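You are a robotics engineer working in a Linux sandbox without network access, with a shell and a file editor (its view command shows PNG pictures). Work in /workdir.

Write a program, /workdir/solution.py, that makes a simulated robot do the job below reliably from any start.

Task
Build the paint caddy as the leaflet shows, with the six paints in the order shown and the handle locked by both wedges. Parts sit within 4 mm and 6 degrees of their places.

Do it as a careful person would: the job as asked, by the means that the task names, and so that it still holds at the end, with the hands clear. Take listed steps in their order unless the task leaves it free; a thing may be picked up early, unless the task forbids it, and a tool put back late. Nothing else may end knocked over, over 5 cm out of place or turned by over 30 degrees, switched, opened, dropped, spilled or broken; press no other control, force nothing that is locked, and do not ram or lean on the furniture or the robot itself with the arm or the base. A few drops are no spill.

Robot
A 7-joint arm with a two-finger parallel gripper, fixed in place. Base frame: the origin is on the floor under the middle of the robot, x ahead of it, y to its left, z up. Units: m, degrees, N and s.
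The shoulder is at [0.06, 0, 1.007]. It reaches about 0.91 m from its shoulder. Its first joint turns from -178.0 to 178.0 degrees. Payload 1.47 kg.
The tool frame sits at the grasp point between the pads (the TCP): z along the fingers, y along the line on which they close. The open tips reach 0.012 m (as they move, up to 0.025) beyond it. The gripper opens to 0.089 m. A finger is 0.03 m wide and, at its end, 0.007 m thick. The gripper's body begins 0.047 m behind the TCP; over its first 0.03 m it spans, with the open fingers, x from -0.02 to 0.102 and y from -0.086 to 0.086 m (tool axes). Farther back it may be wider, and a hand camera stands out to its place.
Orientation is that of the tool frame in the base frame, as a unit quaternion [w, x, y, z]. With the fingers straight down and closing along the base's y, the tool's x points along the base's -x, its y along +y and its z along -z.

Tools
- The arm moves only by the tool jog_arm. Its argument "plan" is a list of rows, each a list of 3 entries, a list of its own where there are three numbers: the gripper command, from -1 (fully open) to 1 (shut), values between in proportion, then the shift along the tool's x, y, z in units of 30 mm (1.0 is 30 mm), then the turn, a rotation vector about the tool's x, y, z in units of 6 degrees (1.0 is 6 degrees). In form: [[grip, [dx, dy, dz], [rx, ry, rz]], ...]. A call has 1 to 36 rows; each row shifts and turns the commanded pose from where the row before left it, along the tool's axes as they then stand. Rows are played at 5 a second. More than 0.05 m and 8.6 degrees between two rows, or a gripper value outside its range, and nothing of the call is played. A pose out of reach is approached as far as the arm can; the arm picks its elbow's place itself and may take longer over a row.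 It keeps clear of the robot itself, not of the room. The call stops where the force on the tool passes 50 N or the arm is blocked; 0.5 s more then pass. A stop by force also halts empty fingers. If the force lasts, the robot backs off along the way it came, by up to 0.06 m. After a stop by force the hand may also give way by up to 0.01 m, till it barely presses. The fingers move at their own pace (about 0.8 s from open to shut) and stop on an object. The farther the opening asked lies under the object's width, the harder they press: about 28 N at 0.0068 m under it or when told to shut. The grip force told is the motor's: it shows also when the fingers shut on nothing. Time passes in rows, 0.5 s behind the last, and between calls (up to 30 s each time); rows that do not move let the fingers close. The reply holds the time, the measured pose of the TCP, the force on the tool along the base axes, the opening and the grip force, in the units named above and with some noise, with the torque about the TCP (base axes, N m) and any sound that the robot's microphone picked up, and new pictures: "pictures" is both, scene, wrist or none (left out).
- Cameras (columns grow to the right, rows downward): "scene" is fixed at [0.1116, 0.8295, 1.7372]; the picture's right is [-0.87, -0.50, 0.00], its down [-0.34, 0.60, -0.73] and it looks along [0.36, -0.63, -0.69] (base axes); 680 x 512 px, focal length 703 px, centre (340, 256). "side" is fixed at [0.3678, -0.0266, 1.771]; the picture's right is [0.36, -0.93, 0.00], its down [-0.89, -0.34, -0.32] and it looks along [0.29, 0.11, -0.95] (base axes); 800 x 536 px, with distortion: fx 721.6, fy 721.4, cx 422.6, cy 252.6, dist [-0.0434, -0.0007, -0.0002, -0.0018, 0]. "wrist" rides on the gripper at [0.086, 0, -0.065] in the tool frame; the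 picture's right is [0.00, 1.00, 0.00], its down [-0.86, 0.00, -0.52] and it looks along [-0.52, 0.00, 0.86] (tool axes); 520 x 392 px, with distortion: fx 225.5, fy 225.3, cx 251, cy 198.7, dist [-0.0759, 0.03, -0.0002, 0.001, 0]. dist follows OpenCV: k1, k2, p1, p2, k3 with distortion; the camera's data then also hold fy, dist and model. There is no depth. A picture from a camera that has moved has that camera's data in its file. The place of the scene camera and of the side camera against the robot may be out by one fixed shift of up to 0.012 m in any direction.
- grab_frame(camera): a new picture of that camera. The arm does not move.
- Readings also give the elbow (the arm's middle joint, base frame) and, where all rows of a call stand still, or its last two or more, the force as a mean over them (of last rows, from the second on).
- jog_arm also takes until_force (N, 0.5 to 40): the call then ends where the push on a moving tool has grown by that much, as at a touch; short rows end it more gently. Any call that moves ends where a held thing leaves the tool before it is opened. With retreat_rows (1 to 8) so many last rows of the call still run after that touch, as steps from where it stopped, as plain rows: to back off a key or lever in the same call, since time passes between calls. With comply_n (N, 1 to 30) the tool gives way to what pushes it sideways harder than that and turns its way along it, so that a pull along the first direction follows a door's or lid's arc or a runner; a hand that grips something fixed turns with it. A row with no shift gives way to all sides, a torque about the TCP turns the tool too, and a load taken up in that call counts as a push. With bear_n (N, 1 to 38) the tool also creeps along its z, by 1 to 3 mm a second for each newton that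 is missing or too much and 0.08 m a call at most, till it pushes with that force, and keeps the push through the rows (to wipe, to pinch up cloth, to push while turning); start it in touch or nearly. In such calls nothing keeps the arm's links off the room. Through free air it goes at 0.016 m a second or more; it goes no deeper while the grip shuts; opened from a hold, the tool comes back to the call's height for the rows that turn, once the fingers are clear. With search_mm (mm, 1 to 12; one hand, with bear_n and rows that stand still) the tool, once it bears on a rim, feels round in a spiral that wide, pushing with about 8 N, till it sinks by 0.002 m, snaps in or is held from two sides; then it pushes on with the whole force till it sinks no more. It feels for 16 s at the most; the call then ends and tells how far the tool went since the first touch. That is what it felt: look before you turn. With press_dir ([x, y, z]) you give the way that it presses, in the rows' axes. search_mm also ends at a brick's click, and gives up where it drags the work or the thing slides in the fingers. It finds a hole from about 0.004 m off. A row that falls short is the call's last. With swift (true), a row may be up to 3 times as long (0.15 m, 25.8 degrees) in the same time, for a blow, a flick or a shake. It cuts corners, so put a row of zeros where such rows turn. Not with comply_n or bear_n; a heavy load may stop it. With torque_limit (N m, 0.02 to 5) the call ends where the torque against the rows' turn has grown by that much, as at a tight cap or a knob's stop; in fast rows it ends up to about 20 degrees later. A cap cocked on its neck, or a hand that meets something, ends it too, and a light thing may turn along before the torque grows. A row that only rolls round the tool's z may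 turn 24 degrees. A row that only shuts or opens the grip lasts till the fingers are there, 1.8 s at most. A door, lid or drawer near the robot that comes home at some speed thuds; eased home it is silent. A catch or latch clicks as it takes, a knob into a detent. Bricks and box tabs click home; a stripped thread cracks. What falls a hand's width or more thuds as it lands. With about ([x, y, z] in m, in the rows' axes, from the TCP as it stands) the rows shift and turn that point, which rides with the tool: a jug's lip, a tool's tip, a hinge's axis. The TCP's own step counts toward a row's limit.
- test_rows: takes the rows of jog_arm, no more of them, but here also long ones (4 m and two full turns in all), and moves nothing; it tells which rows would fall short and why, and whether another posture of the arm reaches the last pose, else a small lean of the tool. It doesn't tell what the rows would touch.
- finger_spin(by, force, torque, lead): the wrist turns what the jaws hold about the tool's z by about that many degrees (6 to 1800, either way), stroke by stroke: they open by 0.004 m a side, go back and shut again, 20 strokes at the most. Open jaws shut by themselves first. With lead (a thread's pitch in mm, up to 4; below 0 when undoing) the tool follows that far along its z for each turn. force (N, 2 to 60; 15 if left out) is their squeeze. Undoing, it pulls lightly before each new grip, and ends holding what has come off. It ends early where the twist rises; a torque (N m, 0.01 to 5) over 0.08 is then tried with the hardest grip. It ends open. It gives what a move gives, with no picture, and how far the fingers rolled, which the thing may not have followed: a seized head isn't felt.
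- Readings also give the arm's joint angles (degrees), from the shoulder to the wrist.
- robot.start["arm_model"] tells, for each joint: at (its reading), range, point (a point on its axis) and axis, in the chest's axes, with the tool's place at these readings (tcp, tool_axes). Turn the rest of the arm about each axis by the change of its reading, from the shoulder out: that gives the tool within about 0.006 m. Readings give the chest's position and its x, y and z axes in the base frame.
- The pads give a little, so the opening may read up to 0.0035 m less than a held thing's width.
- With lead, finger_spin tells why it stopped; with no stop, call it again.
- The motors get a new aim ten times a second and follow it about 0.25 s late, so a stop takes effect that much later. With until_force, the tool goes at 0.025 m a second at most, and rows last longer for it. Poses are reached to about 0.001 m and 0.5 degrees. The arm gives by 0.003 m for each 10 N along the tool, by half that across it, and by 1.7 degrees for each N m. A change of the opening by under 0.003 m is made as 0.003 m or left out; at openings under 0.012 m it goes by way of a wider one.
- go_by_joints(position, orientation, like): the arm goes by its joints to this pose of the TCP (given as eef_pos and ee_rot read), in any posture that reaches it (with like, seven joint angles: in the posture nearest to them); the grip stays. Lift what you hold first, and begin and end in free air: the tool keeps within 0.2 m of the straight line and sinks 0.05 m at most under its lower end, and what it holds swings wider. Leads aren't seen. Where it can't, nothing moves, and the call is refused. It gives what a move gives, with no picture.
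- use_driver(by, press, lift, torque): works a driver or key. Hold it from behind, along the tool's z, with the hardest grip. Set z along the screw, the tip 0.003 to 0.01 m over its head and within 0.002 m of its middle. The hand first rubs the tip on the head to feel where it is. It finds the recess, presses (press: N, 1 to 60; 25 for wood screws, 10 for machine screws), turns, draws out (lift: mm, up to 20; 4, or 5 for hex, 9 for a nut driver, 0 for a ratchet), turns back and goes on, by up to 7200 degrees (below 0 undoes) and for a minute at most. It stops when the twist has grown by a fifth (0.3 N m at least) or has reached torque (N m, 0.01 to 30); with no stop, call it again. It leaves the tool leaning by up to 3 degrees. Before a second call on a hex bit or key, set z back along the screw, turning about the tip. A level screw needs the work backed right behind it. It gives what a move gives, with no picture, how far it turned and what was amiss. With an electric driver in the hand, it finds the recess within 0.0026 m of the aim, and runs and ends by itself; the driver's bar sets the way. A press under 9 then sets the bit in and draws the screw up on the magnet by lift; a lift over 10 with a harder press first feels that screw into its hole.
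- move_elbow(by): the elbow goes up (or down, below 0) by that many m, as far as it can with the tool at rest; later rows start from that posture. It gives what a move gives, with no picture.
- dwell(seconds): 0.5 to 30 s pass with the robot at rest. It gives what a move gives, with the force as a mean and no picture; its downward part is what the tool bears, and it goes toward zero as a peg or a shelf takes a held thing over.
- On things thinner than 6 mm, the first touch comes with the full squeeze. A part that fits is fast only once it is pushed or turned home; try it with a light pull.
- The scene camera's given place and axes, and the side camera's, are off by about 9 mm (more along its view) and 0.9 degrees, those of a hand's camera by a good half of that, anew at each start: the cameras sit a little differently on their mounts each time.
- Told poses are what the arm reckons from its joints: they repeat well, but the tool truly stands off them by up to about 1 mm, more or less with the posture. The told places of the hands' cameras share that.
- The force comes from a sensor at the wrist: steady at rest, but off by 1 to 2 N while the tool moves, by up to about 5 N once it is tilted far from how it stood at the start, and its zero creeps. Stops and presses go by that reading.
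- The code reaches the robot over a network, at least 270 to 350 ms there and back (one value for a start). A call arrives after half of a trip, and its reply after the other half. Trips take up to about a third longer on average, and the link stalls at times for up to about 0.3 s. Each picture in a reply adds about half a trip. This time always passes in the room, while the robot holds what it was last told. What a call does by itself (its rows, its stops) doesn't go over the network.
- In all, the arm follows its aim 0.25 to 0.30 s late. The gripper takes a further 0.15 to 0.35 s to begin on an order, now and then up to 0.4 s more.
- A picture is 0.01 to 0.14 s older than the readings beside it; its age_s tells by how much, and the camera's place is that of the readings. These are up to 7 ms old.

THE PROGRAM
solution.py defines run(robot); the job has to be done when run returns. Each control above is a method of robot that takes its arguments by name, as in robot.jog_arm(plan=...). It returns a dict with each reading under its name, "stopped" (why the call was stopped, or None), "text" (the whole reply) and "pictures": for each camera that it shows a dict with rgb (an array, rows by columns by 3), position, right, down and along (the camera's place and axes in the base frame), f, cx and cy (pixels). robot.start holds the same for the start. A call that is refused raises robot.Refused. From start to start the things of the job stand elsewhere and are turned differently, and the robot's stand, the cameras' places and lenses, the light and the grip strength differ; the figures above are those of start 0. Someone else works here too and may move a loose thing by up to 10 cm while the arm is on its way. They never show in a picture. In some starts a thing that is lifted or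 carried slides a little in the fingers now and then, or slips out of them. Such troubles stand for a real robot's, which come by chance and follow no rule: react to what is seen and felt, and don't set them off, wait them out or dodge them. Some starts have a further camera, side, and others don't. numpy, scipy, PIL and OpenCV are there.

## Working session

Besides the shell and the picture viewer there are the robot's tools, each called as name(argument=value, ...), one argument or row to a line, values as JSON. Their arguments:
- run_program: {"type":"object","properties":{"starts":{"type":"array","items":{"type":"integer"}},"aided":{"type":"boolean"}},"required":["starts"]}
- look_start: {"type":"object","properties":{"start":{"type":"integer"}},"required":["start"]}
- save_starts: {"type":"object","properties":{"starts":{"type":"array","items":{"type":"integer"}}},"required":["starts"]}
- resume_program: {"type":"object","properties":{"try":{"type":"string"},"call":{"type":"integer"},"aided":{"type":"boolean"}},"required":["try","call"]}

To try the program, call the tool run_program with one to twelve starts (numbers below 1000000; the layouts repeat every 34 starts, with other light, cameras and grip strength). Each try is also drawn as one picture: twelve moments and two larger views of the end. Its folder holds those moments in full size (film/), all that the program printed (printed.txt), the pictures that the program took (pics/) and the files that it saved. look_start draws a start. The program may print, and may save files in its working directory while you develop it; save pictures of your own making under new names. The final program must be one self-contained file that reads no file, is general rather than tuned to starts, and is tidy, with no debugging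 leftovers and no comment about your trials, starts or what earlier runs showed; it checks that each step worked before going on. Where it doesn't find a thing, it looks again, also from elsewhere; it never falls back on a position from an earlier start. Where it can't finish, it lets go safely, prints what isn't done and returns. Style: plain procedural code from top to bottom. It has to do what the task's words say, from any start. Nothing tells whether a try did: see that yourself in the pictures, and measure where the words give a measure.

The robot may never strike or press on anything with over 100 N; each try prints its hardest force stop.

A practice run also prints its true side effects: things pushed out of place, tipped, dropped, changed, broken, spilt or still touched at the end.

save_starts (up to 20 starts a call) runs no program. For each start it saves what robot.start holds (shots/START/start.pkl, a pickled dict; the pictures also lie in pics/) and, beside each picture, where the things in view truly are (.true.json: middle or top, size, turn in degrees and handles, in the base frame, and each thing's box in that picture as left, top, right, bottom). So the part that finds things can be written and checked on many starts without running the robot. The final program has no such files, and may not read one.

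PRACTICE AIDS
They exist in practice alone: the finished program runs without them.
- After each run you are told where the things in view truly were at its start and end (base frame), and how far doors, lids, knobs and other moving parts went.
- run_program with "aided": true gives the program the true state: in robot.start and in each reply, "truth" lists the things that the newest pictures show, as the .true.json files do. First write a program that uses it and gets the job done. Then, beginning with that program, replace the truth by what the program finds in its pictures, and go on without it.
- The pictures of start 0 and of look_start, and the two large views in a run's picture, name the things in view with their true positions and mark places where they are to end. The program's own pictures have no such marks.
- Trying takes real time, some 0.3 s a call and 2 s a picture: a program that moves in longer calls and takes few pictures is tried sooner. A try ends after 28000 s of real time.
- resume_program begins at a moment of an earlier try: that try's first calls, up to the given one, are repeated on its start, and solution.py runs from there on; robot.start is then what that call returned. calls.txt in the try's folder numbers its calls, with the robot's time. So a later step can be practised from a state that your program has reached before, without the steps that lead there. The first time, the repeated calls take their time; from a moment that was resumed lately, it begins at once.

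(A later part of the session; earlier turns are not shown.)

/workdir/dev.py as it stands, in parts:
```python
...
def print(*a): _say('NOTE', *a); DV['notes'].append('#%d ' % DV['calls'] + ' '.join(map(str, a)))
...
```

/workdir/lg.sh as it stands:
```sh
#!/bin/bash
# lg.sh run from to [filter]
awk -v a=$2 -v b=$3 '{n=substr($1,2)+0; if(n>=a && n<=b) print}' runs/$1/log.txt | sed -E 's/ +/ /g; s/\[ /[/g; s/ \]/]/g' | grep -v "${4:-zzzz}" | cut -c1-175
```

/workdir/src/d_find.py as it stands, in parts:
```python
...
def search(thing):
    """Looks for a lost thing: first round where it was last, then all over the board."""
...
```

run_program(
  starts=[48,50,51,53,54,55,56,59,61,62,63,64],
  aided=true,
)

```text
start 48: the program ran to its end; ended at 1066 s after 389 calls; force stops 0; side effects: none; picture: runs/036_start48/film.png
truly, at the start (base frame, m): caddy side middle [0.597, 0.315, 0.774], turned -90.0 degrees; caddy side middle [0.652, 0.315, 0.774], turned -90.0 degrees; caddy divider middle [0.707, 0.315, 0.774], turned -90.0 degrees; bottle deck middle [0.675, -0.195, 0.762], turned -90.0 degrees; sealed red paint middle [0.562, -0.265, 0.799], turned -82.0 degrees; sealed orange paint middle [0.492, -0.125, 0.799], turned -104.0 degrees; sealed yellow paint middle [0.562, -0.195, 0.799], turned -70.0 degrees; sealed green paint middle [0.492, -0.265, 0.799], turned -95.0 degrees; sealed blue paint middle [0.562, -0.125, 0.799], turned -78.0 degrees; sealed purple paint middle [0.492, -0.195, 0.799], turned -108.0 degrees; caddy handle middle [0.502, 0.06, 0.765], turned -90.0 degrees; handle wedge middle [0.507, 0.275, 0.778], turned -90.0 degrees; handle wedge middle [0.507, 0.35, 0.778], turned -90.0 degrees; caddy base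 middle [0.642, 0.06, 0.836], turned -90.0 degrees; paint caddy work board middle [0.597, 0.06, 0.757], turned -90.0 degrees
truly, at the end (base frame, m): caddy side middle [0.594, 0.059, 0.783], turned -90.0 degrees; caddy side middle [0.688, 0.059, 0.783], turned -90.0 degrees; caddy divider middle [0.641, 0.059, 0.783], turned -90.0 degrees; bottle deck middle [0.641, 0.059, 0.812], turned -90.0 degrees; sealed red paint middle [0.618, 0.112, 0.808], turned -82.0 degrees; sealed orange paint middle [0.617, 0.06, 0.808], turned -105.0 degrees; sealed yellow paint middle [0.617, 0.005, 0.808], turned -70.0 degrees; sealed green paint middle [0.663, 0.112, 0.808], turned -96.0 degrees; sealed blue paint middle [0.665, 0.059, 0.808], turned -78.0 degrees; sealed purple paint middle [0.663, 0.005, 0.808], turned -108.0 degrees; caddy handle middle [0.641, 0.058, 0.905], turned -90.0 degrees; handle wedge middle [0.64, -0.041, 0.914], turned -90.0 degrees; handle wedge middle [0.642, 0.158, 0.914], turned -90.0 degrees; caddy base middle [0.641, 0.059, 0.836], turned -90.0 degrees; paint caddy work board middle [0.597, 0.06, 0.757], turned -90.0 degrees; paint caddy leaflet middle [0.932, -0.04, 0.873], turned -95.0 degrees
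#62 back side: it has moved in the fingers; #389 The caddy is built.
left: []

start 50: the program ran to its end; ended at 1521 s after 561 calls; force stops 0; side effects: none; picture: runs/036_start50/film.png
truly, at the start (base frame, m): caddy side middle [0.647, 0.315, 0.774], turned -90.0 degrees; caddy side middle [0.702, 0.315, 0.774], turned -90.0 degrees; caddy divider middle [0.757, 0.315, 0.774], turned -90.0 degrees; bottle deck middle [0.725, -0.195, 0.762], turned -90.0 degrees; sealed red paint middle [0.612, -0.265, 0.799], turned -82.0 degrees; sealed orange paint middle [0.542, -0.125, 0.799], turned -104.0 degrees; sealed yellow paint middle [0.612, -0.195, 0.799], turned -70.0 degrees; sealed green paint middle [0.542, -0.265, 0.799], turned -95.0 degrees; sealed blue paint middle [0.612, -0.125, 0.799], turned -78.0 degrees; sealed purple paint middle [0.542, -0.195, 0.799], turned -108.0 degrees; caddy handle middle [0.552, 0.06, 0.765], turned -90.0 degrees; handle wedge middle [0.557, 0.275, 0.778], turned -90.0 degrees; handle wedge middle [0.557, 0.35, 0.778], turned -90.0 degrees
truly, at the end (base frame, m): caddy side middle [0.645, 0.058, 0.783], turned -89.0 degrees; caddy side middle [0.739, 0.06, 0.783], turned -89.0 degrees; caddy divider middle [0.692, 0.059, 0.783], turned -89.0 degrees; bottle deck middle [0.691, 0.06, 0.812], turned -89.0 degrees; sealed red paint middle [0.668, 0.114, 0.808], turned -81.0 degrees; sealed orange paint middle [0.668, 0.06, 0.808], turned -103.0 degrees; sealed yellow paint middle [0.669, 0.006, 0.808], turned -69.0 degrees; sealed green paint middle [0.713, 0.114, 0.808], turned -94.0 degrees; sealed blue paint middle [0.716, 0.06, 0.808], turned -77.0 degrees; sealed purple paint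 middle [0.717, 0.007, 0.808], turned -107.0 degrees; caddy handle middle [0.692, 0.061, 0.905], turned -89.0 degrees; handle wedge middle [0.693, -0.039, 0.914], turned -89.0 degrees; handle wedge middle [0.689, 0.16, 0.914], turned -89.0 degrees; caddy base middle [0.692, 0.06, 0.836], turned -89.0 degrees; paint caddy work board middle [0.647, 0.06, 0.757], turned -90.0 degrees; paint caddy leaflet middle [0.951, 0.004, 0.873], turned -97.0 degrees
#100 divider: it met something over its place; #119 divider: it met something over its place; #158 deck: it slipped out of the fingers; #370 handle: it slipped out of the fingers; #411 handle: it slipped out of the fingers; #432 handle: the hand does not get round it; #561 The caddy is built.
left: []

start 51: the program ran to its end; ended at 1145 s after 438 calls; force stops 0; side effects: none; picture: runs/036_start51/film.png
truly, at the start (base frame, m): caddy side middle [0.647, 0.365, 0.774], turned -90.0 degrees; caddy side middle [0.702, 0.365, 0.774], turned -90.0 degrees; caddy divider middle [0.757, 0.365, 0.774], turned -90.0 degrees; bottle deck middle [0.725, -0.145, 0.762], turned -90.0 degrees; sealed red paint middle [0.612, -0.215, 0.799], turned -82.0 degrees; sealed orange paint middle [0.542, -0.075, 0.799], turned -104.0 degrees; sealed yellow paint middle [0.612, -0.145, 0.799], turned -70.0 degrees; sealed green paint middle [0.542, -0.215, 0.799], turned -95.0 degrees; sealed blue paint middle [0.612, -0.075, 0.799], turned -78.0 degrees; sealed purple paint middle [0.542, -0.145, 0.799], turned -108.0 degrees; caddy handle middle [0.552, 0.11, 0.765], turned -90.0 degrees; handle wedge middle [0.557, 0.325, 0.778], turned -90.0 degrees; handle wedge middle [0.557, 0.4, 0.778], turned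 -90.0 degrees
truly, at the end (base frame, m): caddy side middle [0.645, 0.11, 0.783], turned -90.0 degrees; caddy side middle [0.739, 0.109, 0.783], turned -90.0 degrees; caddy divider middle [0.692, 0.109, 0.783], turned -90.0 degrees; bottle deck middle [0.693, 0.11, 0.812], turned -90.0 degrees; sealed red paint middle [0.669, 0.163, 0.808], turned -82.0 degrees; sealed orange paint middle [0.67, 0.109, 0.808], turned -104.0 degrees; sealed yellow paint middle [0.669, 0.057, 0.808], turned -70.0 degrees; sealed green paint middle [0.716, 0.163, 0.808], turned -96.0 degrees; sealed blue paint middle [0.716, 0.109, 0.808], turned -78.0 degrees; sealed purple paint middle [0.716, 0.057, 0.808], turned -108.0 degrees; caddy handle middle [0.692, 0.109, 0.905], turned -90.0 degrees; handle wedge middle [0.691, 0.01, 0.914], turned -90.0 degrees; handle wedge middle [0.691, 0.209, 0.914], turned -90.0 degrees; caddy base middle [0.692, 0.11, 0.836], turned -90.0 degrees; paint caddy work board middle [0.647, 0.11, 0.757], turned -90.0 degrees; paint caddy leaflet middle [0.982, 0.053, 0.873], turned -82.0 degrees
#438 The caddy is built.
left: []

start 53: the program ran to its end; ended at 1044 s after 382 calls; force stops 0; side effects: none; picture: runs/036_start53/film.png
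truly, at the start (base frame, m): caddy side middle [0.647, 0.315, 0.774], turned -90.0 degrees; caddy side middle [0.702, 0.315, 0.774], turned -90.0 degrees; caddy divider middle [0.757, 0.315, 0.774], turned -90.0 degrees; bottle deck middle [0.725, -0.195, 0.762], turned -90.0 degrees; sealed red paint middle [0.612, -0.265, 0.799], turned -82.0 degrees; sealed orange paint middle [0.542, -0.125, 0.799], turned -104.0 degrees; sealed yellow paint middle [0.612, -0.195, 0.799], turned -70.0 degrees; sealed green paint middle [0.542, -0.265, 0.799], turned -95.0 degrees; sealed blue paint middle [0.612, -0.125, 0.799], turned -78.0 degrees; sealed purple paint middle [0.542, -0.195, 0.799], turned -108.0 degrees; caddy handle middle [0.552, 0.06, 0.765], turned -90.0 degrees; handle wedge middle [0.557, 0.275, 0.778], turned -90.0 degrees; handle wedge middle [0.557, 0.35, 0.778], turned -90.0 degrees
truly, at the end (base frame, m): caddy side middle [0.646, 0.059, 0.783], turned -90.0 degrees; caddy side middle [0.74, 0.06, 0.783], turned -90.0 degrees; caddy divider middle [0.693, 0.06, 0.783], turned -90.0 degrees; bottle deck middle [0.692, 0.059, 0.812], turned -90.0 degrees; sealed red paint middle [0.669, 0.113, 0.808], turned -82.0 degrees; sealed orange paint middle [0.669, 0.058, 0.808], turned -101.0 degrees; sealed yellow paint middle [0.668, 0.005, 0.808], turned -69.0 degrees; sealed green paint middle [0.715, 0.113, 0.808], turned -97.0 degrees; sealed blue paint middle [0.717, 0.06, 0.808], turned -78.0 degrees; sealed purple paint middle [0.717, 0.005, 0.808], turned -108.0 degrees; caddy handle middle [0.693, 0.059, 0.905], turned -90.0 degrees; handle wedge middle [0.692, -0.04, 0.914], turned -90.0 degrees; handle wedge middle [0.693, 0.158, 0.914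], turned -89.0 degrees; caddy base middle [0.693, 0.059, 0.836], turned -90.0 degrees; paint caddy work board middle [0.647, 0.06, 0.757], turned -90.0 degrees; paint caddy leaflet middle [0.931, 0.098, 0.873], turned -87.0 degrees
#382 The caddy is built.
left: []

start 54: the program ran to its end; ended at 1038 s after 387 calls; force stops 0; side effects: none; picture: runs/036_start54/film.png
truly, at the start (base frame, m): caddy side middle [0.647, 0.265, 0.774], turned -90.0 degrees; caddy side middle [0.702, 0.265, 0.774], turned -90.0 degrees; caddy divider middle [0.757, 0.265, 0.774], turned -90.0 degrees; bottle deck middle [0.725, -0.245, 0.762], turned -90.0 degrees; sealed red paint middle [0.612, -0.315, 0.799], turned -82.0 degrees; sealed orange paint middle [0.542, -0.175, 0.799], turned -104.0 degrees; sealed yellow paint middle [0.612, -0.245, 0.799], turned -70.0 degrees; sealed green paint middle [0.542, -0.315, 0.799], turned -95.0 degrees; sealed blue paint middle [0.612, -0.175, 0.799], turned -78.0 degrees; sealed purple paint middle [0.542, -0.245, 0.799], turned -108.0 degrees; caddy handle middle [0.552, 0.01, 0.765], turned -90.0 degrees; handle wedge middle [0.557, 0.225, 0.778], turned -90.0 degrees; handle wedge middle [0.557, 0.3, 0.778], turned -90.0 degrees; caddy base middle [0.692, 0.01, 0.836], turned -90.0 degrees; paint caddy work board middle [0.647, 0.01, 0.757], turned -90.0 degrees
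truly, at the end (base frame, m): caddy side middle [0.646, 0.01, 0.783], turned -90.0 degrees; caddy side middle [0.74, 0.011, 0.783], turned -90.0 degrees; caddy divider middle [0.692, 0.011, 0.783], turned -90.0 degrees; bottle deck middle [0.693, 0.01, 0.812], turned -90.0 degrees; sealed red paint middle [0.67, 0.064, 0.808], turned -82.0 degrees; sealed orange paint middle [0.669, 0.01, 0.808], turned -104.0 degrees; sealed yellow paint middle [0.669, -0.043, 0.808], turned -70.0 degrees; sealed green paint middle [0.716, 0.065, 0.808], turned -95.0 degrees; sealed blue paint middle [0.717, 0.01, 0.808], turned -78.0 degrees; sealed purple paint middle [0.716, -0.044, 0.808], turned -108.0 degrees; caddy handle middle [0.692, 0.01, 0.905], turned -90.0 degrees; handle wedge middle [0.692, -0.089, 0.914], turned -90.0 degrees; handle wedge middle [0.691, 0.11, 0.914], turned -90.0 degrees; caddy base middle [0.692, 0.011, 0.836], turned -90.0 degrees; paint caddy work board middle [0.647, 0.01, 0.757], turned -90.0 degrees; paint caddy leaflet middle [0.997, -0.09, 0.873], turned -97.0 degrees
#387 The caddy is built.
left: []

start 55: the program ran to its end; ended at 1105 s after 409 calls; force stops 0; side effects: none; picture: runs/036_start55/film.png
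truly, at the start (base frame, m): caddy side middle [0.697, 0.215, 0.774], turned -90.0 degrees; caddy side middle [0.752, 0.215, 0.774], turned -90.0 degrees; caddy divider middle [0.807, 0.215, 0.774], turned -90.0 degrees; bottle deck middle [0.775, -0.295, 0.762], turned -90.0 degrees; sealed red paint middle [0.662, -0.365, 0.799], turned -82.0 degrees; sealed orange paint middle [0.592, -0.225, 0.799], turned -104.0 degrees; sealed yellow paint middle [0.662, -0.295, 0.799], turned -70.0 degrees; sealed green paint middle [0.592, -0.365, 0.799], turned -95.0 degrees; sealed blue paint middle [0.662, -0.225, 0.799], turned -78.0 degrees; sealed purple paint middle [0.592, -0.295, 0.799], turned -108.0 degrees; caddy handle middle [0.602, -0.04, 0.765], turned -90.0 degrees; handle wedge middle [0.607, 0.175, 0.778], turned -90.0 degrees; handle wedge middle [0.607, 0.25, 0.778], turned -90.0 degrees
truly, at the end (base frame, m): caddy side middle [0.694, -0.04, 0.783], turned -90.0 degrees; caddy side middle [0.788, -0.039, 0.783], turned -90.0 degrees; caddy divider middle [0.741, -0.04, 0.783], turned -90.0 degrees; bottle deck middle [0.74, -0.04, 0.812], turned -90.0 degrees; sealed red paint middle [0.717, 0.013, 0.808], turned -82.0 degrees; sealed orange paint middle [0.717, -0.041, 0.808], turned -104.0 degrees; sealed yellow paint middle [0.718, -0.093, 0.808], turned -70.0 degrees; sealed green paint middle [0.763, 0.014, 0.808], turned -95.0 degrees; sealed blue paint middle [0.765, -0.04, 0.808], turned -78.0 degrees; sealed purple paint middle [0.763, -0.094, 0.808], turned -108.0 degrees; caddy handle middle [0.74, -0.04, 0.905], turned -90.0 degrees; handle wedge middle [0.74, -0.139, 0.914], turned -90.0 degrees; handle wedge middle [0.74, 0.059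, 0.914], turned -90.0 degrees; caddy base middle [0.741, -0.04, 0.836], turned -90.0 degrees; paint caddy work board middle [0.697, -0.04, 0.757], turned -90.0 degrees; paint caddy leaflet middle [1.042, -0.173, 0.873], turned -77.0 degrees
#409 The caddy is built.
left: []

start 56: the program ran to its end; ended at 1156 s after 437 calls; force stops 0; side effects: none; picture: runs/036_start56/film.png
truly, at the start (base frame, m): caddy side middle [0.597, 0.265, 0.774], turned -90.0 degrees; caddy side middle [0.652, 0.265, 0.774], turned -90.0 degrees; caddy divider middle [0.707, 0.265, 0.774], turned -90.0 degrees; bottle deck middle [0.675, -0.245, 0.762], turned -90.0 degrees; sealed red paint middle [0.562, -0.315, 0.799], turned -82.0 degrees; sealed orange paint middle [0.492, -0.175, 0.799], turned -104.0 degrees; sealed yellow paint middle [0.562, -0.245, 0.799], turned -70.0 degrees; sealed green paint middle [0.492, -0.315, 0.799], turned -95.0 degrees; sealed blue paint middle [0.562, -0.175, 0.799], turned -78.0 degrees; sealed purple paint middle [0.492, -0.245, 0.799], turned -108.0 degrees; caddy handle middle [0.502, 0.01, 0.765], turned -90.0 degrees; handle wedge middle [0.507, 0.225, 0.778], turned -90.0 degrees; handle wedge middle [0.507, 0.3, 0.778], turned -90.0 degrees; caddy base middle [0.642, 0.01, 0.836], turned -90.0 degrees; paint caddy work board middle [0.597, 0.01, 0.757], turned -90.0 degrees
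truly, at the end (base frame, m): caddy side middle [0.596, 0.011, 0.783], turned -90.0 degrees; caddy side middle [0.69, 0.011, 0.783], turned -90.0 degrees; caddy divider middle [0.643, 0.011, 0.783], turned -90.0 degrees; bottle deck middle [0.643, 0.011, 0.812], turned -90.0 degrees; sealed red paint middle [0.621, 0.064, 0.808], turned -82.0 degrees; sealed orange paint middle [0.62, 0.011, 0.808], turned -104.0 degrees; sealed yellow paint middle [0.619, -0.043, 0.808], turned -71.0 degrees; sealed green paint middle [0.668, 0.065, 0.808], turned -95.0 degrees; sealed blue paint middle [0.668, 0.01, 0.808], turned -78.0 degrees; sealed purple paint middle [0.667, -0.042, 0.808], turned -108.0 degrees; caddy handle middle [0.643, 0.01, 0.905], turned -90.0 degrees; handle wedge middle [0.642, -0.089, 0.914], turned -90.0 degrees; handle wedge middle [0.642, 0.11, 0.914], turned -91.0 degrees; caddy base middle [0.643, 0.011, 0.836], turned -90.0 degrees; paint caddy work board middle [0.597, 0.01, 0.757], turned -90.0 degrees; paint caddy leaflet middle [0.944, 0.032, 0.873], turned -70.0 degrees
#329 handle: it jams in the windows; #392 right wedge: it is not where it was; #437 The caddy is built.
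left: []

start 59: the program ran to its end; ended at 1083 s after 406 calls; force stops 0; side effects: none; picture: runs/036_start59/film.png
truly, at the start (base frame, m): caddy side middle [0.597, 0.415, 0.774], turned -90.0 degrees; caddy side middle [0.652, 0.415, 0.774], turned -90.0 degrees; caddy divider middle [0.707, 0.415, 0.774], turned -90.0 degrees; bottle deck middle [0.675, -0.095, 0.762], turned -90.0 degrees; sealed red paint middle [0.562, -0.165, 0.799], turned -82.0 degrees; sealed orange paint middle [0.492, -0.025, 0.799], turned -104.0 degrees; sealed yellow paint middle [0.562, -0.095, 0.799], turned -70.0 degrees; sealed green paint middle [0.492, -0.165, 0.799], turned -95.0 degrees; sealed blue paint middle [0.562, -0.025, 0.799], turned -78.0 degrees; sealed purple paint middle [0.492, -0.095, 0.799], turned -108.0 degrees; caddy handle middle [0.502, 0.16, 0.765], turned -90.0 degrees; handle wedge middle [0.507, 0.375, 0.778], turned -90.0 degrees; handle wedge middle [0.507, 0.45, 0.778], turned -90.0 degrees; paint caddy work board middle [0.597, 0.16, 0.757], turned -90.0 degrees
truly, at the end (base frame, m): caddy side middle [0.595, 0.16, 0.783], turned -90.0 degrees; caddy side middle [0.689, 0.16, 0.783], turned -90.0 degrees; caddy divider middle [0.642, 0.16, 0.783], turned -90.0 degrees; bottle deck middle [0.641, 0.161, 0.812], turned -90.0 degrees; sealed red paint middle [0.618, 0.214, 0.808], turned -82.0 degrees; sealed orange paint middle [0.618, 0.162, 0.808], turned -105.0 degrees; sealed yellow paint middle [0.618, 0.107, 0.808], turned -70.0 degrees; sealed green paint middle [0.664, 0.215, 0.808], turned -95.0 degrees; sealed blue paint middle [0.665, 0.16, 0.808], turned -78.0 degrees; sealed purple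 paint middle [0.665, 0.106, 0.808], turned -108.0 degrees; caddy handle middle [0.641, 0.16, 0.905], turned -90.0 degrees; handle wedge middle [0.64, 0.06, 0.914], turned -90.0 degrees; handle wedge middle [0.641, 0.259, 0.914], turned -90.0 degrees; caddy base middle [0.641, 0.16, 0.836], turned -90.0 degrees; paint caddy work board middle [0.597, 0.16, 0.757], turned -90.0 degrees; paint caddy leaflet middle [0.967, 0.235, 0.873], turned -98.0 degrees
#406 The caddy is built.
left: []

start 61: the program ran to its end; ended at 1230 s after 466 calls; force stops 0; side effects: none; picture: runs/036_start61/film.png
truly, at the start (base frame, m): caddy side middle [0.697, 0.265, 0.774], turned -90.0 degrees; caddy side middle [0.752, 0.265, 0.774], turned -90.0 degrees; caddy divider middle [0.807, 0.265, 0.774], turned -90.0 degrees; bottle deck middle [0.775, -0.245, 0.762], turned -90.0 degrees; sealed red paint middle [0.662, -0.315, 0.799], turned -82.0 degrees; sealed orange paint middle [0.592, -0.175, 0.799], turned -104.0 degrees; sealed yellow paint middle [0.662, -0.245, 0.799], turned -70.0 degrees; sealed green paint middle [0.592, -0.315, 0.799], turned -95.0 degrees; sealed blue paint middle [0.662, -0.175, 0.799], turned -78.0 degrees; sealed purple paint middle [0.592, -0.245, 0.799], turned -108.0 degrees; caddy handle middle [0.602, 0.01, 0.765], turned -90.0 degrees; handle wedge middle [0.607, 0.225, 0.778], turned -90.0 degrees; handle wedge middle [0.607, 0.3, 0.778], turned -90.0 degrees
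truly, at the end (base frame, m): caddy side middle [0.694, 0.01, 0.783], turned -90.0 degrees; caddy side middle [0.788, 0.011, 0.783], turned -90.0 degrees; caddy divider middle [0.741, 0.01, 0.783], turned -90.0 degrees; bottle deck middle [0.74, 0.01, 0.812], turned -90.0 degrees; sealed red paint middle [0.717, 0.064, 0.808], turned -82.0 degrees; sealed orange paint middle [0.718, 0.009, 0.808], turned -101.0 degrees; sealed yellow paint middle [0.716, -0.044, 0.808], turned -69.0 degrees; sealed green paint middle [0.763, 0.065, 0.808], turned -95.0 degrees; sealed blue paint middle [0.763, 0.01, 0.808], turned -78.0 degrees; sealed purple paint middle [0.763, -0.044, 0.808], turned -107.0 degrees; caddy handle middle [0.74, 0.009, 0.905], turned -90.0 degrees; handle wedge middle [0.741, -0.091, 0.914], turned -90.0 degrees; handle wedge middle [0.739, 0.108, 0.914], turned -90.0 degrees; caddy base middle [0.741, 0.01, 0.836], turned -90.0 degrees; paint caddy work board middle [0.696, 0.01, 0.757], turned -90.0 degrees; paint caddy leaflet middle [1.046, 0.016, 0.873], turned -93.0 degrees
#314 handle: it slipped out of the fingers; #423 right wedge: it slipped out of the fingers; #466 The caddy is built.
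left: []

start 62: the program ran to its end; ended at 1039 s after 393 calls; force stops 0; side effects: none; picture: runs/036_start62/film.png
truly, at the start (base frame, m): caddy side middle [0.647, 0.215, 0.774], turned -90.0 degrees; caddy side middle [0.702, 0.215, 0.774], turned -90.0 degrees; caddy divider middle [0.757, 0.215, 0.774], turned -90.0 degrees; bottle deck middle [0.725, -0.295, 0.762], turned -90.0 degrees; sealed red paint middle [0.612, -0.365, 0.799], turned -82.0 degrees; sealed orange paint middle [0.542, -0.225, 0.799], turned -104.0 degrees; sealed yellow paint middle [0.612, -0.295, 0.799], turned -70.0 degrees; sealed green paint middle [0.542, -0.365, 0.799], turned -95.0 degrees; sealed blue paint middle [0.612, -0.225, 0.799], turned -78.0 degrees; sealed purple paint middle [0.542, -0.295, 0.799], turned -108.0 degrees; caddy handle middle [0.552, -0.04, 0.765], turned -90.0 degrees; handle wedge middle [0.557, 0.175, 0.778], turned -90.0 degrees; handle wedge middle [0.557, 0.25, 0.778], turned -90.0 degrees
truly, at the end (base frame, m): caddy side middle [0.645, -0.04, 0.783], turned -90.0 degrees; caddy side middle [0.739, -0.041, 0.783], turned -90.0 degrees; caddy divider middle [0.692, -0.04, 0.783], turned -90.0 degrees; bottle deck middle [0.692, -0.04, 0.812], turned -91.0 degrees; sealed red paint middle [0.669, 0.013, 0.808], turned -83.0 degrees; sealed orange paint middle [0.669, -0.039, 0.808], turned -103.0 degrees; sealed yellow paint middle [0.668, -0.094, 0.808], turned -71.0 degrees; sealed green paint middle [0.716, 0.013, 0.808], turned -95.0 degrees; sealed blue paint middle [0.715, -0.041, 0.808], turned -78.0 degrees; sealed purple paint middle [0.713, -0.094, 0.808], turned -108.0 degrees; caddy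 handle middle [0.692, -0.041, 0.905], turned -91.0 degrees; handle wedge middle [0.69, -0.14, 0.914], turned -91.0 degrees; handle wedge middle [0.692, 0.059, 0.914], turned -91.0 degrees; caddy base middle [0.692, -0.04, 0.836], turned -90.0 degrees; paint caddy work board middle [0.647, -0.04, 0.757], turned -90.0 degrees; paint caddy leaflet middle [0.99, -0.078, 0.873], turned -100.0 degrees
#393 The caddy is built.
left: []

start 63: the program ran to its end; ended at 988 s after 375 calls; force stops 0; side effects: none; picture: runs/036_start63/film.png
truly, at the start (base frame, m): caddy side middle [0.547, 0.265, 0.774], turned -90.0 degrees; caddy side middle [0.602, 0.265, 0.774], turned -90.0 degrees; caddy divider middle [0.657, 0.265, 0.774], turned -90.0 degrees; bottle deck middle [0.625, -0.245, 0.762], turned -90.0 degrees; sealed red paint middle [0.512, -0.315, 0.799], turned -82.0 degrees; sealed orange paint middle [0.442, -0.175, 0.799], turned -104.0 degrees; sealed yellow paint middle [0.512, -0.245, 0.799], turned -70.0 degrees; sealed green paint middle [0.442, -0.315, 0.799], turned -95.0 degrees; sealed blue paint middle [0.512, -0.175, 0.799], turned -78.0 degrees; sealed purple paint middle [0.442, -0.245, 0.799], turned -108.0 degrees; caddy handle middle [0.452, 0.01, 0.765], turned -90.0 degrees; handle wedge middle [0.457, 0.225, 0.778], turned -90.0 degrees; handle wedge middle [0.457, 0.3, 0.778], turned -90.0 degrees; caddy base middle [0.592, 0.01, 0.836], turned -90.0 degrees; paint caddy work board middle [0.547, 0.01, 0.757], turned -90.0 degrees
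truly, at the end (base frame, m): caddy side middle [0.545, 0.009, 0.783], turned -90.0 degrees; caddy side middle [0.639, 0.01, 0.783], turned -90.0 degrees; caddy divider middle [0.592, 0.01, 0.783], turned -90.0 degrees; bottle deck middle [0.592, 0.01, 0.812], turned -89.0 degrees; sealed red paint middle [0.568, 0.064, 0.808], turned -81.0 degrees; sealed orange paint middle [0.568, 0.009, 0.808], turned -103.0 degrees; sealed yellow paint middle [0.57, -0.044, 0.808], turned -69.0 degrees; sealed green paint middle [0.613, 0.064, 0.808], turned -96.0 degrees; sealed blue paint middle [0.615, 0.01, 0.808], turned -78.0 degrees; sealed purple paint middle [0.617, -0.044, 0.808], turned -107.0 degrees; caddy handle middle [0.592, 0.01, 0.905], turned -90.0 degrees; handle wedge middle [0.592, -0.089, 0.914], turned -89.0 degrees; handle wedge middle [0.591, 0.109, 0.914], turned -90.0 degrees; caddy base middle [0.592, 0.01, 0.836], turned -90.0 degrees; paint caddy work board middle [0.547, 0.01, 0.757], turned -90.0 degrees; paint caddy leaflet middle [0.853, -0.101, 0.873], turned -100.0 degrees
#375 The caddy is built.
left: []

start 64: the program ran to its end; ended at 1067 s after 396 calls; force stops 0; side effects: none; picture: runs/036_start64/film.png
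truly, at the start (base frame, m): caddy side middle [0.647, 0.315, 0.774], turned -90.0 degrees; caddy side middle [0.702, 0.315, 0.774], turned -90.0 degrees; caddy divider middle [0.757, 0.315, 0.774], turned -90.0 degrees; bottle deck middle [0.725, -0.195, 0.762], turned -90.0 degrees; sealed red paint middle [0.612, -0.265, 0.799], turned -82.0 degrees; sealed orange paint middle [0.542, -0.125, 0.799], turned -104.0 degrees; sealed yellow paint middle [0.612, -0.195, 0.799], turned -70.0 degrees; sealed green paint middle [0.542, -0.265, 0.799], turned -95.0 degrees; sealed blue paint middle [0.612, -0.125, 0.799], turned -78.0 degrees; sealed purple paint middle [0.542, -0.195, 0.799], turned -108.0 degrees; caddy handle middle [0.552, 0.06, 0.765], turned -90.0 degrees; handle wedge middle [0.557, 0.275, 0.778], turned -90.0 degrees; handle wedge middle [0.557, 0.35, 0.778], turned -90.0 degrees; caddy base middle [0.692, 0.06, 0.836], turned -90.0 degrees; paint caddy work board middle [0.647, 0.06, 0.757], turned -90.0 degrees
truly, at the end (base frame, m): caddy side middle [0.645, 0.059, 0.783], turned -90.0 degrees; caddy side middle [0.739, 0.059, 0.783], turned -90.0 degrees; caddy divider middle [0.692, 0.059, 0.783], turned -90.0 degrees; bottle deck middle [0.692, 0.059, 0.812], turned -90.0 degrees; sealed red paint middle [0.669, 0.113, 0.808], turned -82.0 degrees; sealed orange paint middle [0.669, 0.058, 0.808], turned -104.0 degrees; sealed yellow paint middle [0.67, 0.006, 0.808], turned -70.0 degrees; sealed green paint middle [0.714, 0.113, 0.808], turned -96.0 degrees; sealed blue paint middle [0.716, 0.059, 0.808], turned -78.0 degrees; sealed purple paint middle [0.715, 0.005, 0.808], turned -108.0 degrees; caddy handle middle [0.692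, 0.059, 0.905], turned -90.0 degrees; handle wedge middle [0.692, -0.04, 0.914], turned -90.0 degrees; handle wedge middle [0.691, 0.159, 0.914], turned -90.0 degrees; caddy base middle [0.692, 0.06, 0.836], turned -90.0 degrees; paint caddy work board middle [0.647, 0.06, 0.757], turned -90.0 degrees; paint caddy leaflet middle [1.003, 0.135, 0.873], turned -93.0 degrees
#98 divider: it has moved in the fingers; #396 The caddy is built.
left: []
```

```bash
cd /workdir && cp -r src src_v2g; ./lg.sh 036_start56 318 331 '  fit [wdb]' | head -30; ./lg.sh 036_start56 388 408 '  fit [wdb]' | head; echo; grep -h -B1 'SLID' runs/036*/log.txt | grep -v '^--' | sed -E 's/ +/ /g; s/\[ /[/g; s/ \]/]/g' | awk '/HELD/{h=$0; next} {if($4!~/^\[-?0\.[0-9]*$/ || $6+0>1 || $6+0<-1) print substr(h,1,70), "|", $4,$5,$6,$8, $11, $13,$15}' | head -20
```

```text
#318 t846 move ok [0.11 -35.41 150.17 0. -0. 0.05] err [-0.09 -0.09 0.83 0. -0. -0.05] F [0.6, -0.3, -0.7] [0.01, 0.07, 0.01]
#319 t847 HELD truth-est [0.01 0.37 -0.94] yaw -91.0 tilt 0 est [0.09 0.01 0.01]
#319 t847 hold [0. 0.1 -0. 0. 0. 0.13] sup 0.85 slid 0.1 turned 0.1 
#319 t847 fit deck [-0.41 -0.04 -0.15 0. -0. 0.23] sup 0.99 [-0.38 -0.39 59.87 0. -0. 0.23]
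#319 t847 fit base [-0.11 0.11 -0.09 0. -0. -0.03] sup 0.61 board 0.92
#320 t849 move ok [0.09 -31.03 150.15 -0. -0. -0.29] err [-0.47 -0.22 0.85 0. 0. 0.29] F [0.2, -0.5, -0.7] [0.04, 0.02, 0.01]
#321 t852 move ok [0.06 -23.5 150.41 0.08 0.08 -0.21] err [1.03 -0.17 0.55 -0.08 -0.08 0.21] F [-1.2, -2.4, -0.1] [0.1, 0.05, 0.12]
#322 t853 move STOP [-0.32 -22.28 150.38 0.16 -0. -0.21] err [0.06 0.23 0.55 0. -0.16 0.21] F [-0.7, -0.1, -0.7] [0.07, 0.03, 0.09]
#323 t854 HELD truth-est [-0.49 -0.08 -0.55] yaw -90.0 tilt 0 est [0.11 -0.03 -0.33]
#323 t854 hold [0. -0.1 -0. -0. 0. 0.] sup 0.86 slid 0.0 turned 0.1 
#323 t854 fit deck [0.13 -1.05 -0.03 0. -0. -0.01] sup 0.98 [0.24 -1.16 60.06 -0. 0. 0.01]
#323 t854 fit base [0.22 -0.08 -0.01 0. 0. -0.03] sup 0.43 board 0.96
#324 t856 move STOP [-0.37 -22.29 150.36 -0. 0. -0.19] err [0.72 0.02 0.33 -0.02 0.05 0.04] F [0.1, -1.1, -0.7] [0.06, 0.04, 0.06]
#325 t857 HELD truth-est [-0.18 -0.05 -0.66] yaw -90.0 tilt 0 est [0.14 -0.01 -0.22]
#325 t857 hold [0. -0.01 -0. -0. 0. 0.01] sup 0.82 slid 0.0 turned 0.1 
#325 t857 fit deck [0.02 0.26 -0.06 0. -0. 0.02] sup 0.99 [-0.2 0.34 59.94 -0. -0. 0.04]
#325 t857 fit base [0.33 0.35 0.02 -0. 0. -0.04] sup 0.93 board 0.97
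#326 t859 move STOP [-0.53 -22.98 150.34 -0. 0. -0.29] err [0.59 0.01 0.17 -0.01 0.09 0.09] F [-0.1, -0.8, -0.6] [0.04, 0.03, 0.05]
#327 t860 HELD truth-est [-0.19 -0.05 -0.66] yaw -90.0 tilt 0 est [0.13 -0.01 -0.26]
#327 t860 hold [0. -0.05 -0. -0. 0. 0.03] sup 0.80 slid 0.1 turned 0.2 
#327 t860 fit deck [-0.01 -0.09 -0.03 0. -0. 0.] sup 0.99 [-0.34 -0.44 59.95 0. -0. 0.04]
#327 t860 fit base [0.34 0.44 0.01 -0. 0. -0.04] sup 0.93 board 0.97
#328 t862 move STOP [-0.46 -22.98 150.34 -0. 0. -0.24] err [0.52 0.01 0.09 -0.01 0.11 -0.02] F [0.0, -1.2, -0.5] [0.06, 0.03, 0.06]
#329 t863 HELD truth-est [-0.19 -0. -0.66] yaw -90.0 tilt 0 est [0.13 -0.01 -0.27]
#329 t863 hold [0. 0.05 -0. 0. -0. -0.04] sup 0.84 slid 0.0 turned 0.1 
#329 t863 fit deck [0.02 -0.09 -0.02 0. -0. 0.02] sup 0.98 [-0.32 -0.53 59.96 0. -0. 0.06]
#329 t863 fit base [0.34 0.46 0.01 -0. 0. -0.04] sup 0.93 board 0.97
#329 t863 NOTE handle: it jams in the windows
#329 t863 --- step
#330 t871 move ok [-0.13 -90.71 150.15 -0. 0. -0.46] err [0.19 -0.78 0.05 -0.02 0.13 0.21] F [0.4, -0.4, -0.2] [0.05, 0.03, 0.01]
#388 t1020 truth caddy handle [0.13 -0.38 156.79] -90.0 0
#388 t1020 truth handle wedge [-1.33 98.61 165.79] -91.0 0
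#388 t1020 fit deck [0.42 -0.23 0.16 -0. 0. 0.04] sup 0.96 [0.55 0.22 60.15 -0. 0. 0.04]
#388 t1020 fit base [-0.31 -0.09 0.2 0. 0. 0.05] sup 0.80 board 0.94
#388 t1020 fit handle [-0.08 -0. -0.31 0. -0. 0.24] sup 0.81 [-0.96 -1.15 149.49 0. -0. 0.19]
#388 t1020 fit handle [-0.08 0.18 -0.09 0. -0. 0.16] sup 0.81 [-1.03 -0.97 149.4 0. -0. 0.34]
#388 t1020 fit left wedge [-0.31 0.38 -0.02 -0. -0. 2.39] sup 0.72 [-0.4 98.09 137.78 -0. -0. 2.1]
#388 t1020 fit left wedge [0.18 -0.13 -0.03 0. -0. 2.91] sup 0.82 [-0.62 98.26 137.77 -0. -0. 0.62]
#388 t1020 fit left wedge [-0.58 -0.12 -0.97 -0.16 -0.18 0.21] sup 0.72 [-0.97 97.94 136.81 -0.16 -0.19 2.32]
#388 t1020 fit left wedge [-0.37 0.14 -0.03 0. -0. 0.18] sup 0.71 [-1.34 98.07 137.77 -0. -0. 2.5]

#62 t171 HELD truth-est [-0.23 0.31 8.62] yaw -60.0 tilt 0 est [0.15 0 | [-0.02 0.07 8.93 -0. 0.90 8.9 0.1
#79 t222 HELD truth-est [-1.49 -0.26 5.43] yaw -60.0 tilt 0 est [-0.02 | [-0.3 0.22 6.99 1.4 0.79 7.0 1.4
#98 t282 HELD truth-est [-0. 0.06 3.83] yaw -60.0 tilt 3 est [-0.16 -0 | [0.01 -0.28 4.91 -0. 0.96 4.9 0.3
#117 t334 HELD truth-est [-0.04 0.38 3.69] yaw -60.0 tilt 4 est [-0.09 | [0.04 -0.18 6.07 -0. 0.90 6.1 0.3
#58 t163 HELD truth-est [-0.93 0.25 4.86] yaw -60.0 tilt 0 est [-0.02  | [-0.19 0.24 4.1 0. 0.97 4.1 0.1
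#98 t268 HELD truth-est [9.2 -0.47 17.05] yaw -60.0 tilt 0 est [0.21 0 | [-0.04 -0.1 25.74 -0. 0.93 25.7 0.1
```

```bash
cd /workdir && grep -h 'SPOT\|SETTLED' runs/036_start5[159]/log.txt | cut -c1-140; ./lg.sh 036_start50 96 120 '  fit\|ROUTE' | grep 'HELD\|hold\|NOTE\|73\.\|72\.' ; ./lg.sh 036_start50 366 433 '  fit [wdb]\|ROUTE' | cut -c1-150| head -40
```

```text
#98 t282 HELD truth-est [-0. 0.06 3.83] yaw -60.0 tilt 3 est [-0.16 -0.19 29.74]
#98 t282 hold [0.01 -0.28 4.91 -0.1 -0. -0.28] sup 0.96 slid 4.9 turned 0.3 SLID
#99 t285 move ok [0.59 1.04 73.55 0.49 -0.27 0.75] err [0.65 0.67 -0.36 -0.26 0.49 -0.76] F [1.6, -0.5, -0.7] [0.44, -0.08, 0.42]
#100 t288 move ok [0.4 -0.03 73. 0.11 -0.02 30.11] err [-0.31 0.34 0.04 -0.05 0.1 -0.11] F [0.3, -0.6, -0.4] [0.07, 0.03, -0.01]
#100 t288 NOTE divider: it met something over its place
#117 t334 HELD truth-est [-0.04 0.38 3.69] yaw -60.0 tilt 4 est [-0.09 -0.01 29.69]
#117 t334 hold [0.04 -0.18 6.07 -0.05 -0. -0.33] sup 0.90 slid 6.1 turned 0.3 SLID
#118 t337 move ok [0.19 0.58 72.86 0.08 -0.29 1.43] err [0.53 0.51 0.17 -0.29 0.08 -1.43] F [2.1, -0.4, -1.9] [0.39, -0.16, 0.84]
#119 t340 move ok [-0.25 0.31 72.81 -0.08 0.12 30.18] err [0.44 0.12 0.17 0.13 -0.05 -0.18] F [0.4, -0.5, -0.7] [0.07, 0.05, 0.01]
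#119 t340 NOTE divider: it met something over its place
#366 t991 move ok [-139.45 -22.55 27.07 -0.13 -0.12 -91.19] err [-0.48 0.24 1.2 -0. 0.16 0.25] F [0.1, -0.2, -0.9] [0.04, 0.02, -0.01]
#367 t992 fit handle [0.26 -0. 0.3 -0. 0. -0.03] sup 0.90 [-138.55 1.95 10.28 -0. 0. -0.97]
#367 t992 fit handle [0.02 0.1 0.18 -0. 0. -0.01] sup 0.90 [-138.53 2.05 10.46 -0. 0. -0.98]
#369 t996 shut 17.6 27.9 [0.2, -0.4, -0.9]
#370 t1002 STOPPED stopped in row 20: the held thing left the tool; the commanded pose is now the measured one [-3.1, 26.7, -4.0, 113.5, 2.7, 40.0, 80
#370 t1002 NOTE handle: it slipped out of the fingers
#370 t1002 --- step
#375 t1013 truth caddy handle [-108.48 -91.12 6.87] -90.0 0
#385 t1032 fit work board [0.71 -0.08 0.13 0. 0. -0.04] sup 0.96 [-43.92 0.21 0.11 0. 0. -0.98]
#385 t1032 fit deck [-0.29 -0.51 -0.03 0. -0. 0.04] sup 0.87 [-0.27 -0.45 59.95 0. -0. 0.04]
#385 t1032 fit base [0.43 -0.57 0.2 0. -0. -0.05] sup 0.76 board 0.96
#385 t1032 SPOT handle True 13s sup 0.91
#385 t1032 fit handle [-0.06 -0. 0.1 -0. -0. -0.02] sup 0.91 [-109.25 -89.49 0.42 0. 0. 179.56]
#385 t1032 fit handle [-0. -0.05 0.03 -0. -0. -0.] sup 0.91 [-109.25 -89.45 0.46 0. 0. 179.56]
#385 t1032 SETTLED mid [-109.25 -89.45 6.46] rot [0. 0. 179.56] slant 0 height 0.5208055642568826
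#385 t1032 --- step
#385 t1032 TAKE handle tool [0. 50. 26.02 127.28 127.28 0.] w 18 34 slack 0.0 att [-0. -0. -89.47]
#389 t1059 fit handle [-0.03 0. 0.17 0. -0. -0.01] sup 0.98 [-109.21 -89.45 0.49 0. 0. 179.55]
#389 t1059 fit handle [-0.01 -0.06 0.14 0. -0. 0.] sup 0.99 [-109.21 -89.39 0.63 0. 0. 179.55]
#391 t1064 move ok [-109.49 -139.49 25.86 0. 0. -90.81] err [0.11 -0.11 0.8 -0. -0. 0.36] F [0.1, -0.5, -0.7] [0.1, 0.01, -0.01]
#392 t1066 fit handle [-0.04 -0. 0.09 0. -0. 0.02] sup 0.95 [-109.17 -89.39 0.42 0. 0. 179.57]
#392 t1066 fit handle [-0. 0.23 0.06 0. -0. 0.] sup 0.89 [-109.16 -89.62 0.48 0. 0. 179.57]
#394 t1069 shut 18.0 27.6 [0.2, -0.5, -0.8]
#395 t1071 move ok [-109.71 -89.91 15.68 0. 0. 179.68] err [0.17 0.45 0.14 -0. -0. -0.11] F [0.2, -0.6, -1.2] [0.1, 0.03, -0.02]
#395 t1071 PUT handle [-139.77 2.84 9.8 0. 0. 179.08] att [0. -0. -89.95]
#396 t1077 move ok [-140.02 3.02 28.19 0. 0. 179.19] err [-0.18 0.15 0.62 -0. 0. -0.12] F [0.2, -0.7, -1.1] [0.11, 0.03, -0.01]
#397 t1081 move STOP [-139.09 2.64 10.36 -0.13 -0.13 179.19] err [0.22 -0.75 0.03 0.08 -0.08 -0.12] F [0.3, -0.5, -0.7] [0.09, 0.06, -0.01]
#399 t1086 --- step
#399 t1086 TAKE handle tool [0. -25. 18. 127.28 -127.28 -0.] w 18 36 slack 0.0 att [-0. -0. -89.95]
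#405 t1096 fit handle [0.88 0. 0.17 -0. 0. 0.25] sup 0.91 [-138.89 2.82 9.98 -0. 0. -0.68]
#405 t1096 fit handle [0.01 -0.41 0.17 -0. 0. 0.] sup 0.97 [-138.88 2.41 10.14 -0. 0. -0.68]
#407 t1101 move ok [-139.31 -22.57 27.07 0. 0. -90.81] err [-0.01 0.13 1.08 -0. -0. 0.13] F [0.3, -0.6, -0.8] [0.12, 0.04, 0.0]
#408 t1102 fit handle [0.14 -0. 0.38 -0. 0. -0.04] sup 0.93 [-138.74 2.41 10.18 -0. 0. -0.71]
#408 t1102 fit handle [0.01 -0.02 0.18 -0. 0. -0.] sup 0.93 [-138.73 2.39 10.36 -0. 0. -0.72]
#410 t1106 shut 17.6 27.7 [0.1, -0.7, -0.7]
#411 t1115 NOTE handle: it slipped out of the fingers
#411 t1115 --- step
#416 t1126 truth caddy handle [-87.44 -160.47 6.56] -89.0 0
#426 t1146 fit work board [-0.05 -0.05 -0.01 0. 0. -0.01] sup 0.95 [-44.83 1.26 -0.2 0. 0. -0.93]
#426 t1146 fit deck [0.12 0.45 -0.21 0. -0. -0.01] sup 0.86 [-0.31 1.01 59.59 -0. -0. 0.04]
```

```bash
cd /workdir && ./lg.sh 036_start56 389 410 '  fit [wdb]' | head -14; for r in runs/036*; do awk -v r=$r '/=====/{c=substr($1,2); if(n)printf "%s:%d ", n, c-p; n=substr($4,1,3); p=c} END{print ""}' $r/log.txt; done
```

```text
#392 t1028 fit right wedge [-0.3 0.04 -0.02 -0. -0. -0.71] sup 0.51 [-136.38 213.97 1.78 -0. -0. -0.83]
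#392 t1028 fit right wedge [1.11 0.63 -0.03 -0. -0. -1.42] sup 0.53 [-136.39 213.89 1.77 -0. -0. 0.46]
#392 t1028 NOTE right wedge: it is not where it was
#392 t1028 --- step
#407 t1055 fit work board [-0.38 -0.47 -0.13 0. -0. 0.02] sup 0.97 [-46.36 -1.41 -0.33 0. -0. 0.07]
#407 t1055 fit deck [-0.21 -0.41 -0.28 0. -0. -0.03] sup 0.83 [0.1 -0.32 59.52 -0. -0. -0.08]
#407 t1055 fit base [-0.31 -0.08 0.14 0. -0. 0.09] sup 0.82 board 0.97
#407 t1055 fit handle [1. 0. 0.1 0. 0. -0.16] sup 0.70 [-0.04 -0.97 149.97 -0. 0. 0.18]
#407 t1055 fit handle [0.11 0.28 0.28 0. 0. 0.01] sup 0.74 [0.07 -0.69 150.25 -0. 0. 0.19]
#407 t1055 SPOT right wedge True 9s sup 0.84
#407 t1055 fit right wedge [-0.47 -1.66 -0.2 -0. -0. -0.61] sup 0.83 [-135.98 214.47 1.67 -0. 0. 1.14]
#407 t1055 SETTLED mid [-135.98 214.47 28.67] rot [-0. 0. 1.14] slant 0 height 2.0
#407 t1055 --- step
#407 t1055 TAKE right wedge tool [0. 0. 64.5 180. 0. 0.] w 6 24 slack 0.0 att [0. -0. 0.99]
fro:26 bac:42 div:29 dec:24 gre:26 blu:24 pur:24 red:25 ora:24 yel:24 han:48 lef:22 rig:24 
fro:22 bac:25 div:78 dec:65 gre:26 blu:24 pur:24 red:25 ora:24 yel:24 han:152 lef:22 rig:23 
fro:34 bac:41 div:43 dec:24 gre:26 blu:24 pur:24 red:25 ora:40 yel:24 han:60 lef:22 rig:24 
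fro:26 bac:25 div:40 dec:24 gre:26 blu:24 pur:24 red:25 ora:24 yel:24 han:48 lef:22 rig:23 
fro:22 bac:33 div:40 dec:24 gre:26 blu:24 pur:24 red:25 ora:24 yel:24 han:48 lef:22 rig:24 
fro:34 bac:40 div:40 dec:24 gre:26 blu:24 pur:24 red:25 ora:24 yel:24 han:52 lef:22 rig:23 
fro:22 bac:25 div:25 dec:24 gre:26 blu:24 pur:24 red:25 ora:24 yel:24 han:102 lef:22 rig:43 
fro:34 bac:41 div:40 dec:24 gre:26 blu:24 pur:24 red:25 ora:24 yel:24 han:48 lef:22 rig:23 
fro:26 bac:40 div:44 dec:24 gre:26 blu:24 pur:24 red:25 ora:24 yel:24 han:89 lef:22 rig:47 
fro:26 bac:25 div:40 dec:24 gre:26 blu:24 pur:24 red:25 ora:24 yel:24 han:58 lef:22 rig:24 
fro:34 bac:25 div:25 dec:24 gre:26 blu:24 pur:24 red:25 ora:24 yel:24 han:48 lef:22 rig:23 
fro:22 bac:25 div:57 dec:24 gre:26 blu:24 pur:24 red:25 ora:24 yel:24 han:48 lef:22 rig:24 
```

```bash
cd /workdir && cat > t37.py <<'E'
import glob,re,collections,numpy as np
H=collections.defaultdict(list)
for f in sorted(glob.glob('runs/03[456]*/log.txt')):
    cur=None;n=0;e=[]
    for l in open(f):
        if '=====' in l: cur=l.split('===== ')[1].strip()
        if 'TAKE' in l: n=0;e=[]
        if cur not in('front side','back side','divider'): continue
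        m=re.search(r'HELD truth-est \[(.*?)\]',l)
        if m: n+=1; e.append(float(m[1].split()[0]))
        m=re.match(r'#(\d+) \S+\s+move (ok|STOP)\s+\[(.*?)\]',l)
        if m and n>=2:
            p=np.array(m[3].split(),float)
            if p[2]<45 and abs(p[1])<4 and abs(p[0])<50: H[cur].append((n-2,round(np.mean(e),1),round(p[1],1))); n=-99
for k,v in H.items():
    print(k,sorted(collections.Counter(x[0] for x in v).items()),'mean truth-est x %.2f sd %.2f'%(np.mean([x[1] for x in v]),np.std([x[1] for x in v])))
    for i in (0,2,3,4,5): 
        a=[x[1] for x in v if x[0]==i]
        if a: print('    idx',i,'%.2f'%np.mean(a))
E
python t37.py; ./lg.sh 036_start55 56 78 '  fit [wd]\|ROUTE' | grep -v HELD | cut -c1-150
```

```text
front side [(0, 18), (1, 10), (3, 6), (4, 1), (7, 1)] mean truth-est x -0.35 sd 0.58
    idx 0 -0.24
    idx 3 -0.18
    idx 4 -0.30
back side [(0, 32), (1, 2), (2, 1)] mean truth-est x -0.38 sd 0.61
    idx 0 -0.39
    idx 2 0.00
divider [(0, 27), (1, 6), (3, 1)] mean truth-est x -0.13 sd 0.76
    idx 0 -0.07
    idx 3 1.30
#61 t157 fit back side [-0.33 0. 0.18 -0. -0. -0.08] sup 1.00 [8.78 255.09 -0.33 -0. -0. 0.03]
#61 t157 fit back side [0. 0.05 0.15 -0. -0. 0.] sup 1.00 [8.78 255.14 -0.17 -0. -0. 0.03]
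#63 t164 move ok [8.42 254.11 55.44 11.62 -11.71 89.63] err [-0.25 -0.35 0.55 -0.04 -0.14 -0.16] F [-0.8, -0.4, 0.3] [0.03, -0.13, -0.02]
#64 t165 fit back side [-0.11 0. 0.08 -0. -0. 0.08] sup 0.88 [8.67 255.14 -0.43 -0. -0. 0.12]
#64 t165 fit back side [0.03 0.16 0.04 -0. -0. 0.03] sup 0.85 [8.7 255.3 -0.4 -0. -0. 0.14]
#66 t168 shut 6.1 27.2 [-0.4, -0.5, 0.4]
#67 t170 move ok [9.03 253.48 14.81 0.08 -0. 0.19] err [0.44 0.33 0.05 0.01 -0.06 -0.04] F [-0.3, -0.3, -0.7] [0.06, -0.05, 0.0]
#67 t170 PUT back side [-15.72 252.59 -0.51 -0. -0. 0.13] att [14.87 -0.01 89.94]
#68 t174 move ok [-15.87 253.3 18.91 0.08 -0. 0.19] err [0.66 -0.15 -0.04 0.01 0.08 -0.05] F [-1.0, -0.3, -0.3] [0.04, -0.15, -0.02]
#69 t178 move STOP [-15.19 253.02 0.1 0. -0.08 0.18] err [0.43 0.46 0.07 -0.07 0. -0.06] F [-0.4, -0.3, 0.4] [0.05, -0.07, 0.0]
#71 t183 --- step
#71 t183 TAKE back side tool [0. 0. 44. 127.28 127.28 0.] w 6 26 slack 0.0 att [0.02 0. 89.94]
#77 t193 truth caddy side [-15.47 252.93 25.24] -90.0 0
#77 t193 fit back side [0.2 0. -0.03 -0. 0. 0.01] sup 0.93 [-15.52 252.59 -0.54 -0. -0. 0.14]
#77 t193 fit back side [0.01 0.08 -0.01 -0. -0. -0.03] sup 1.00 [-15.51 253.17 -0.55 -0. -0. 0.12]
```

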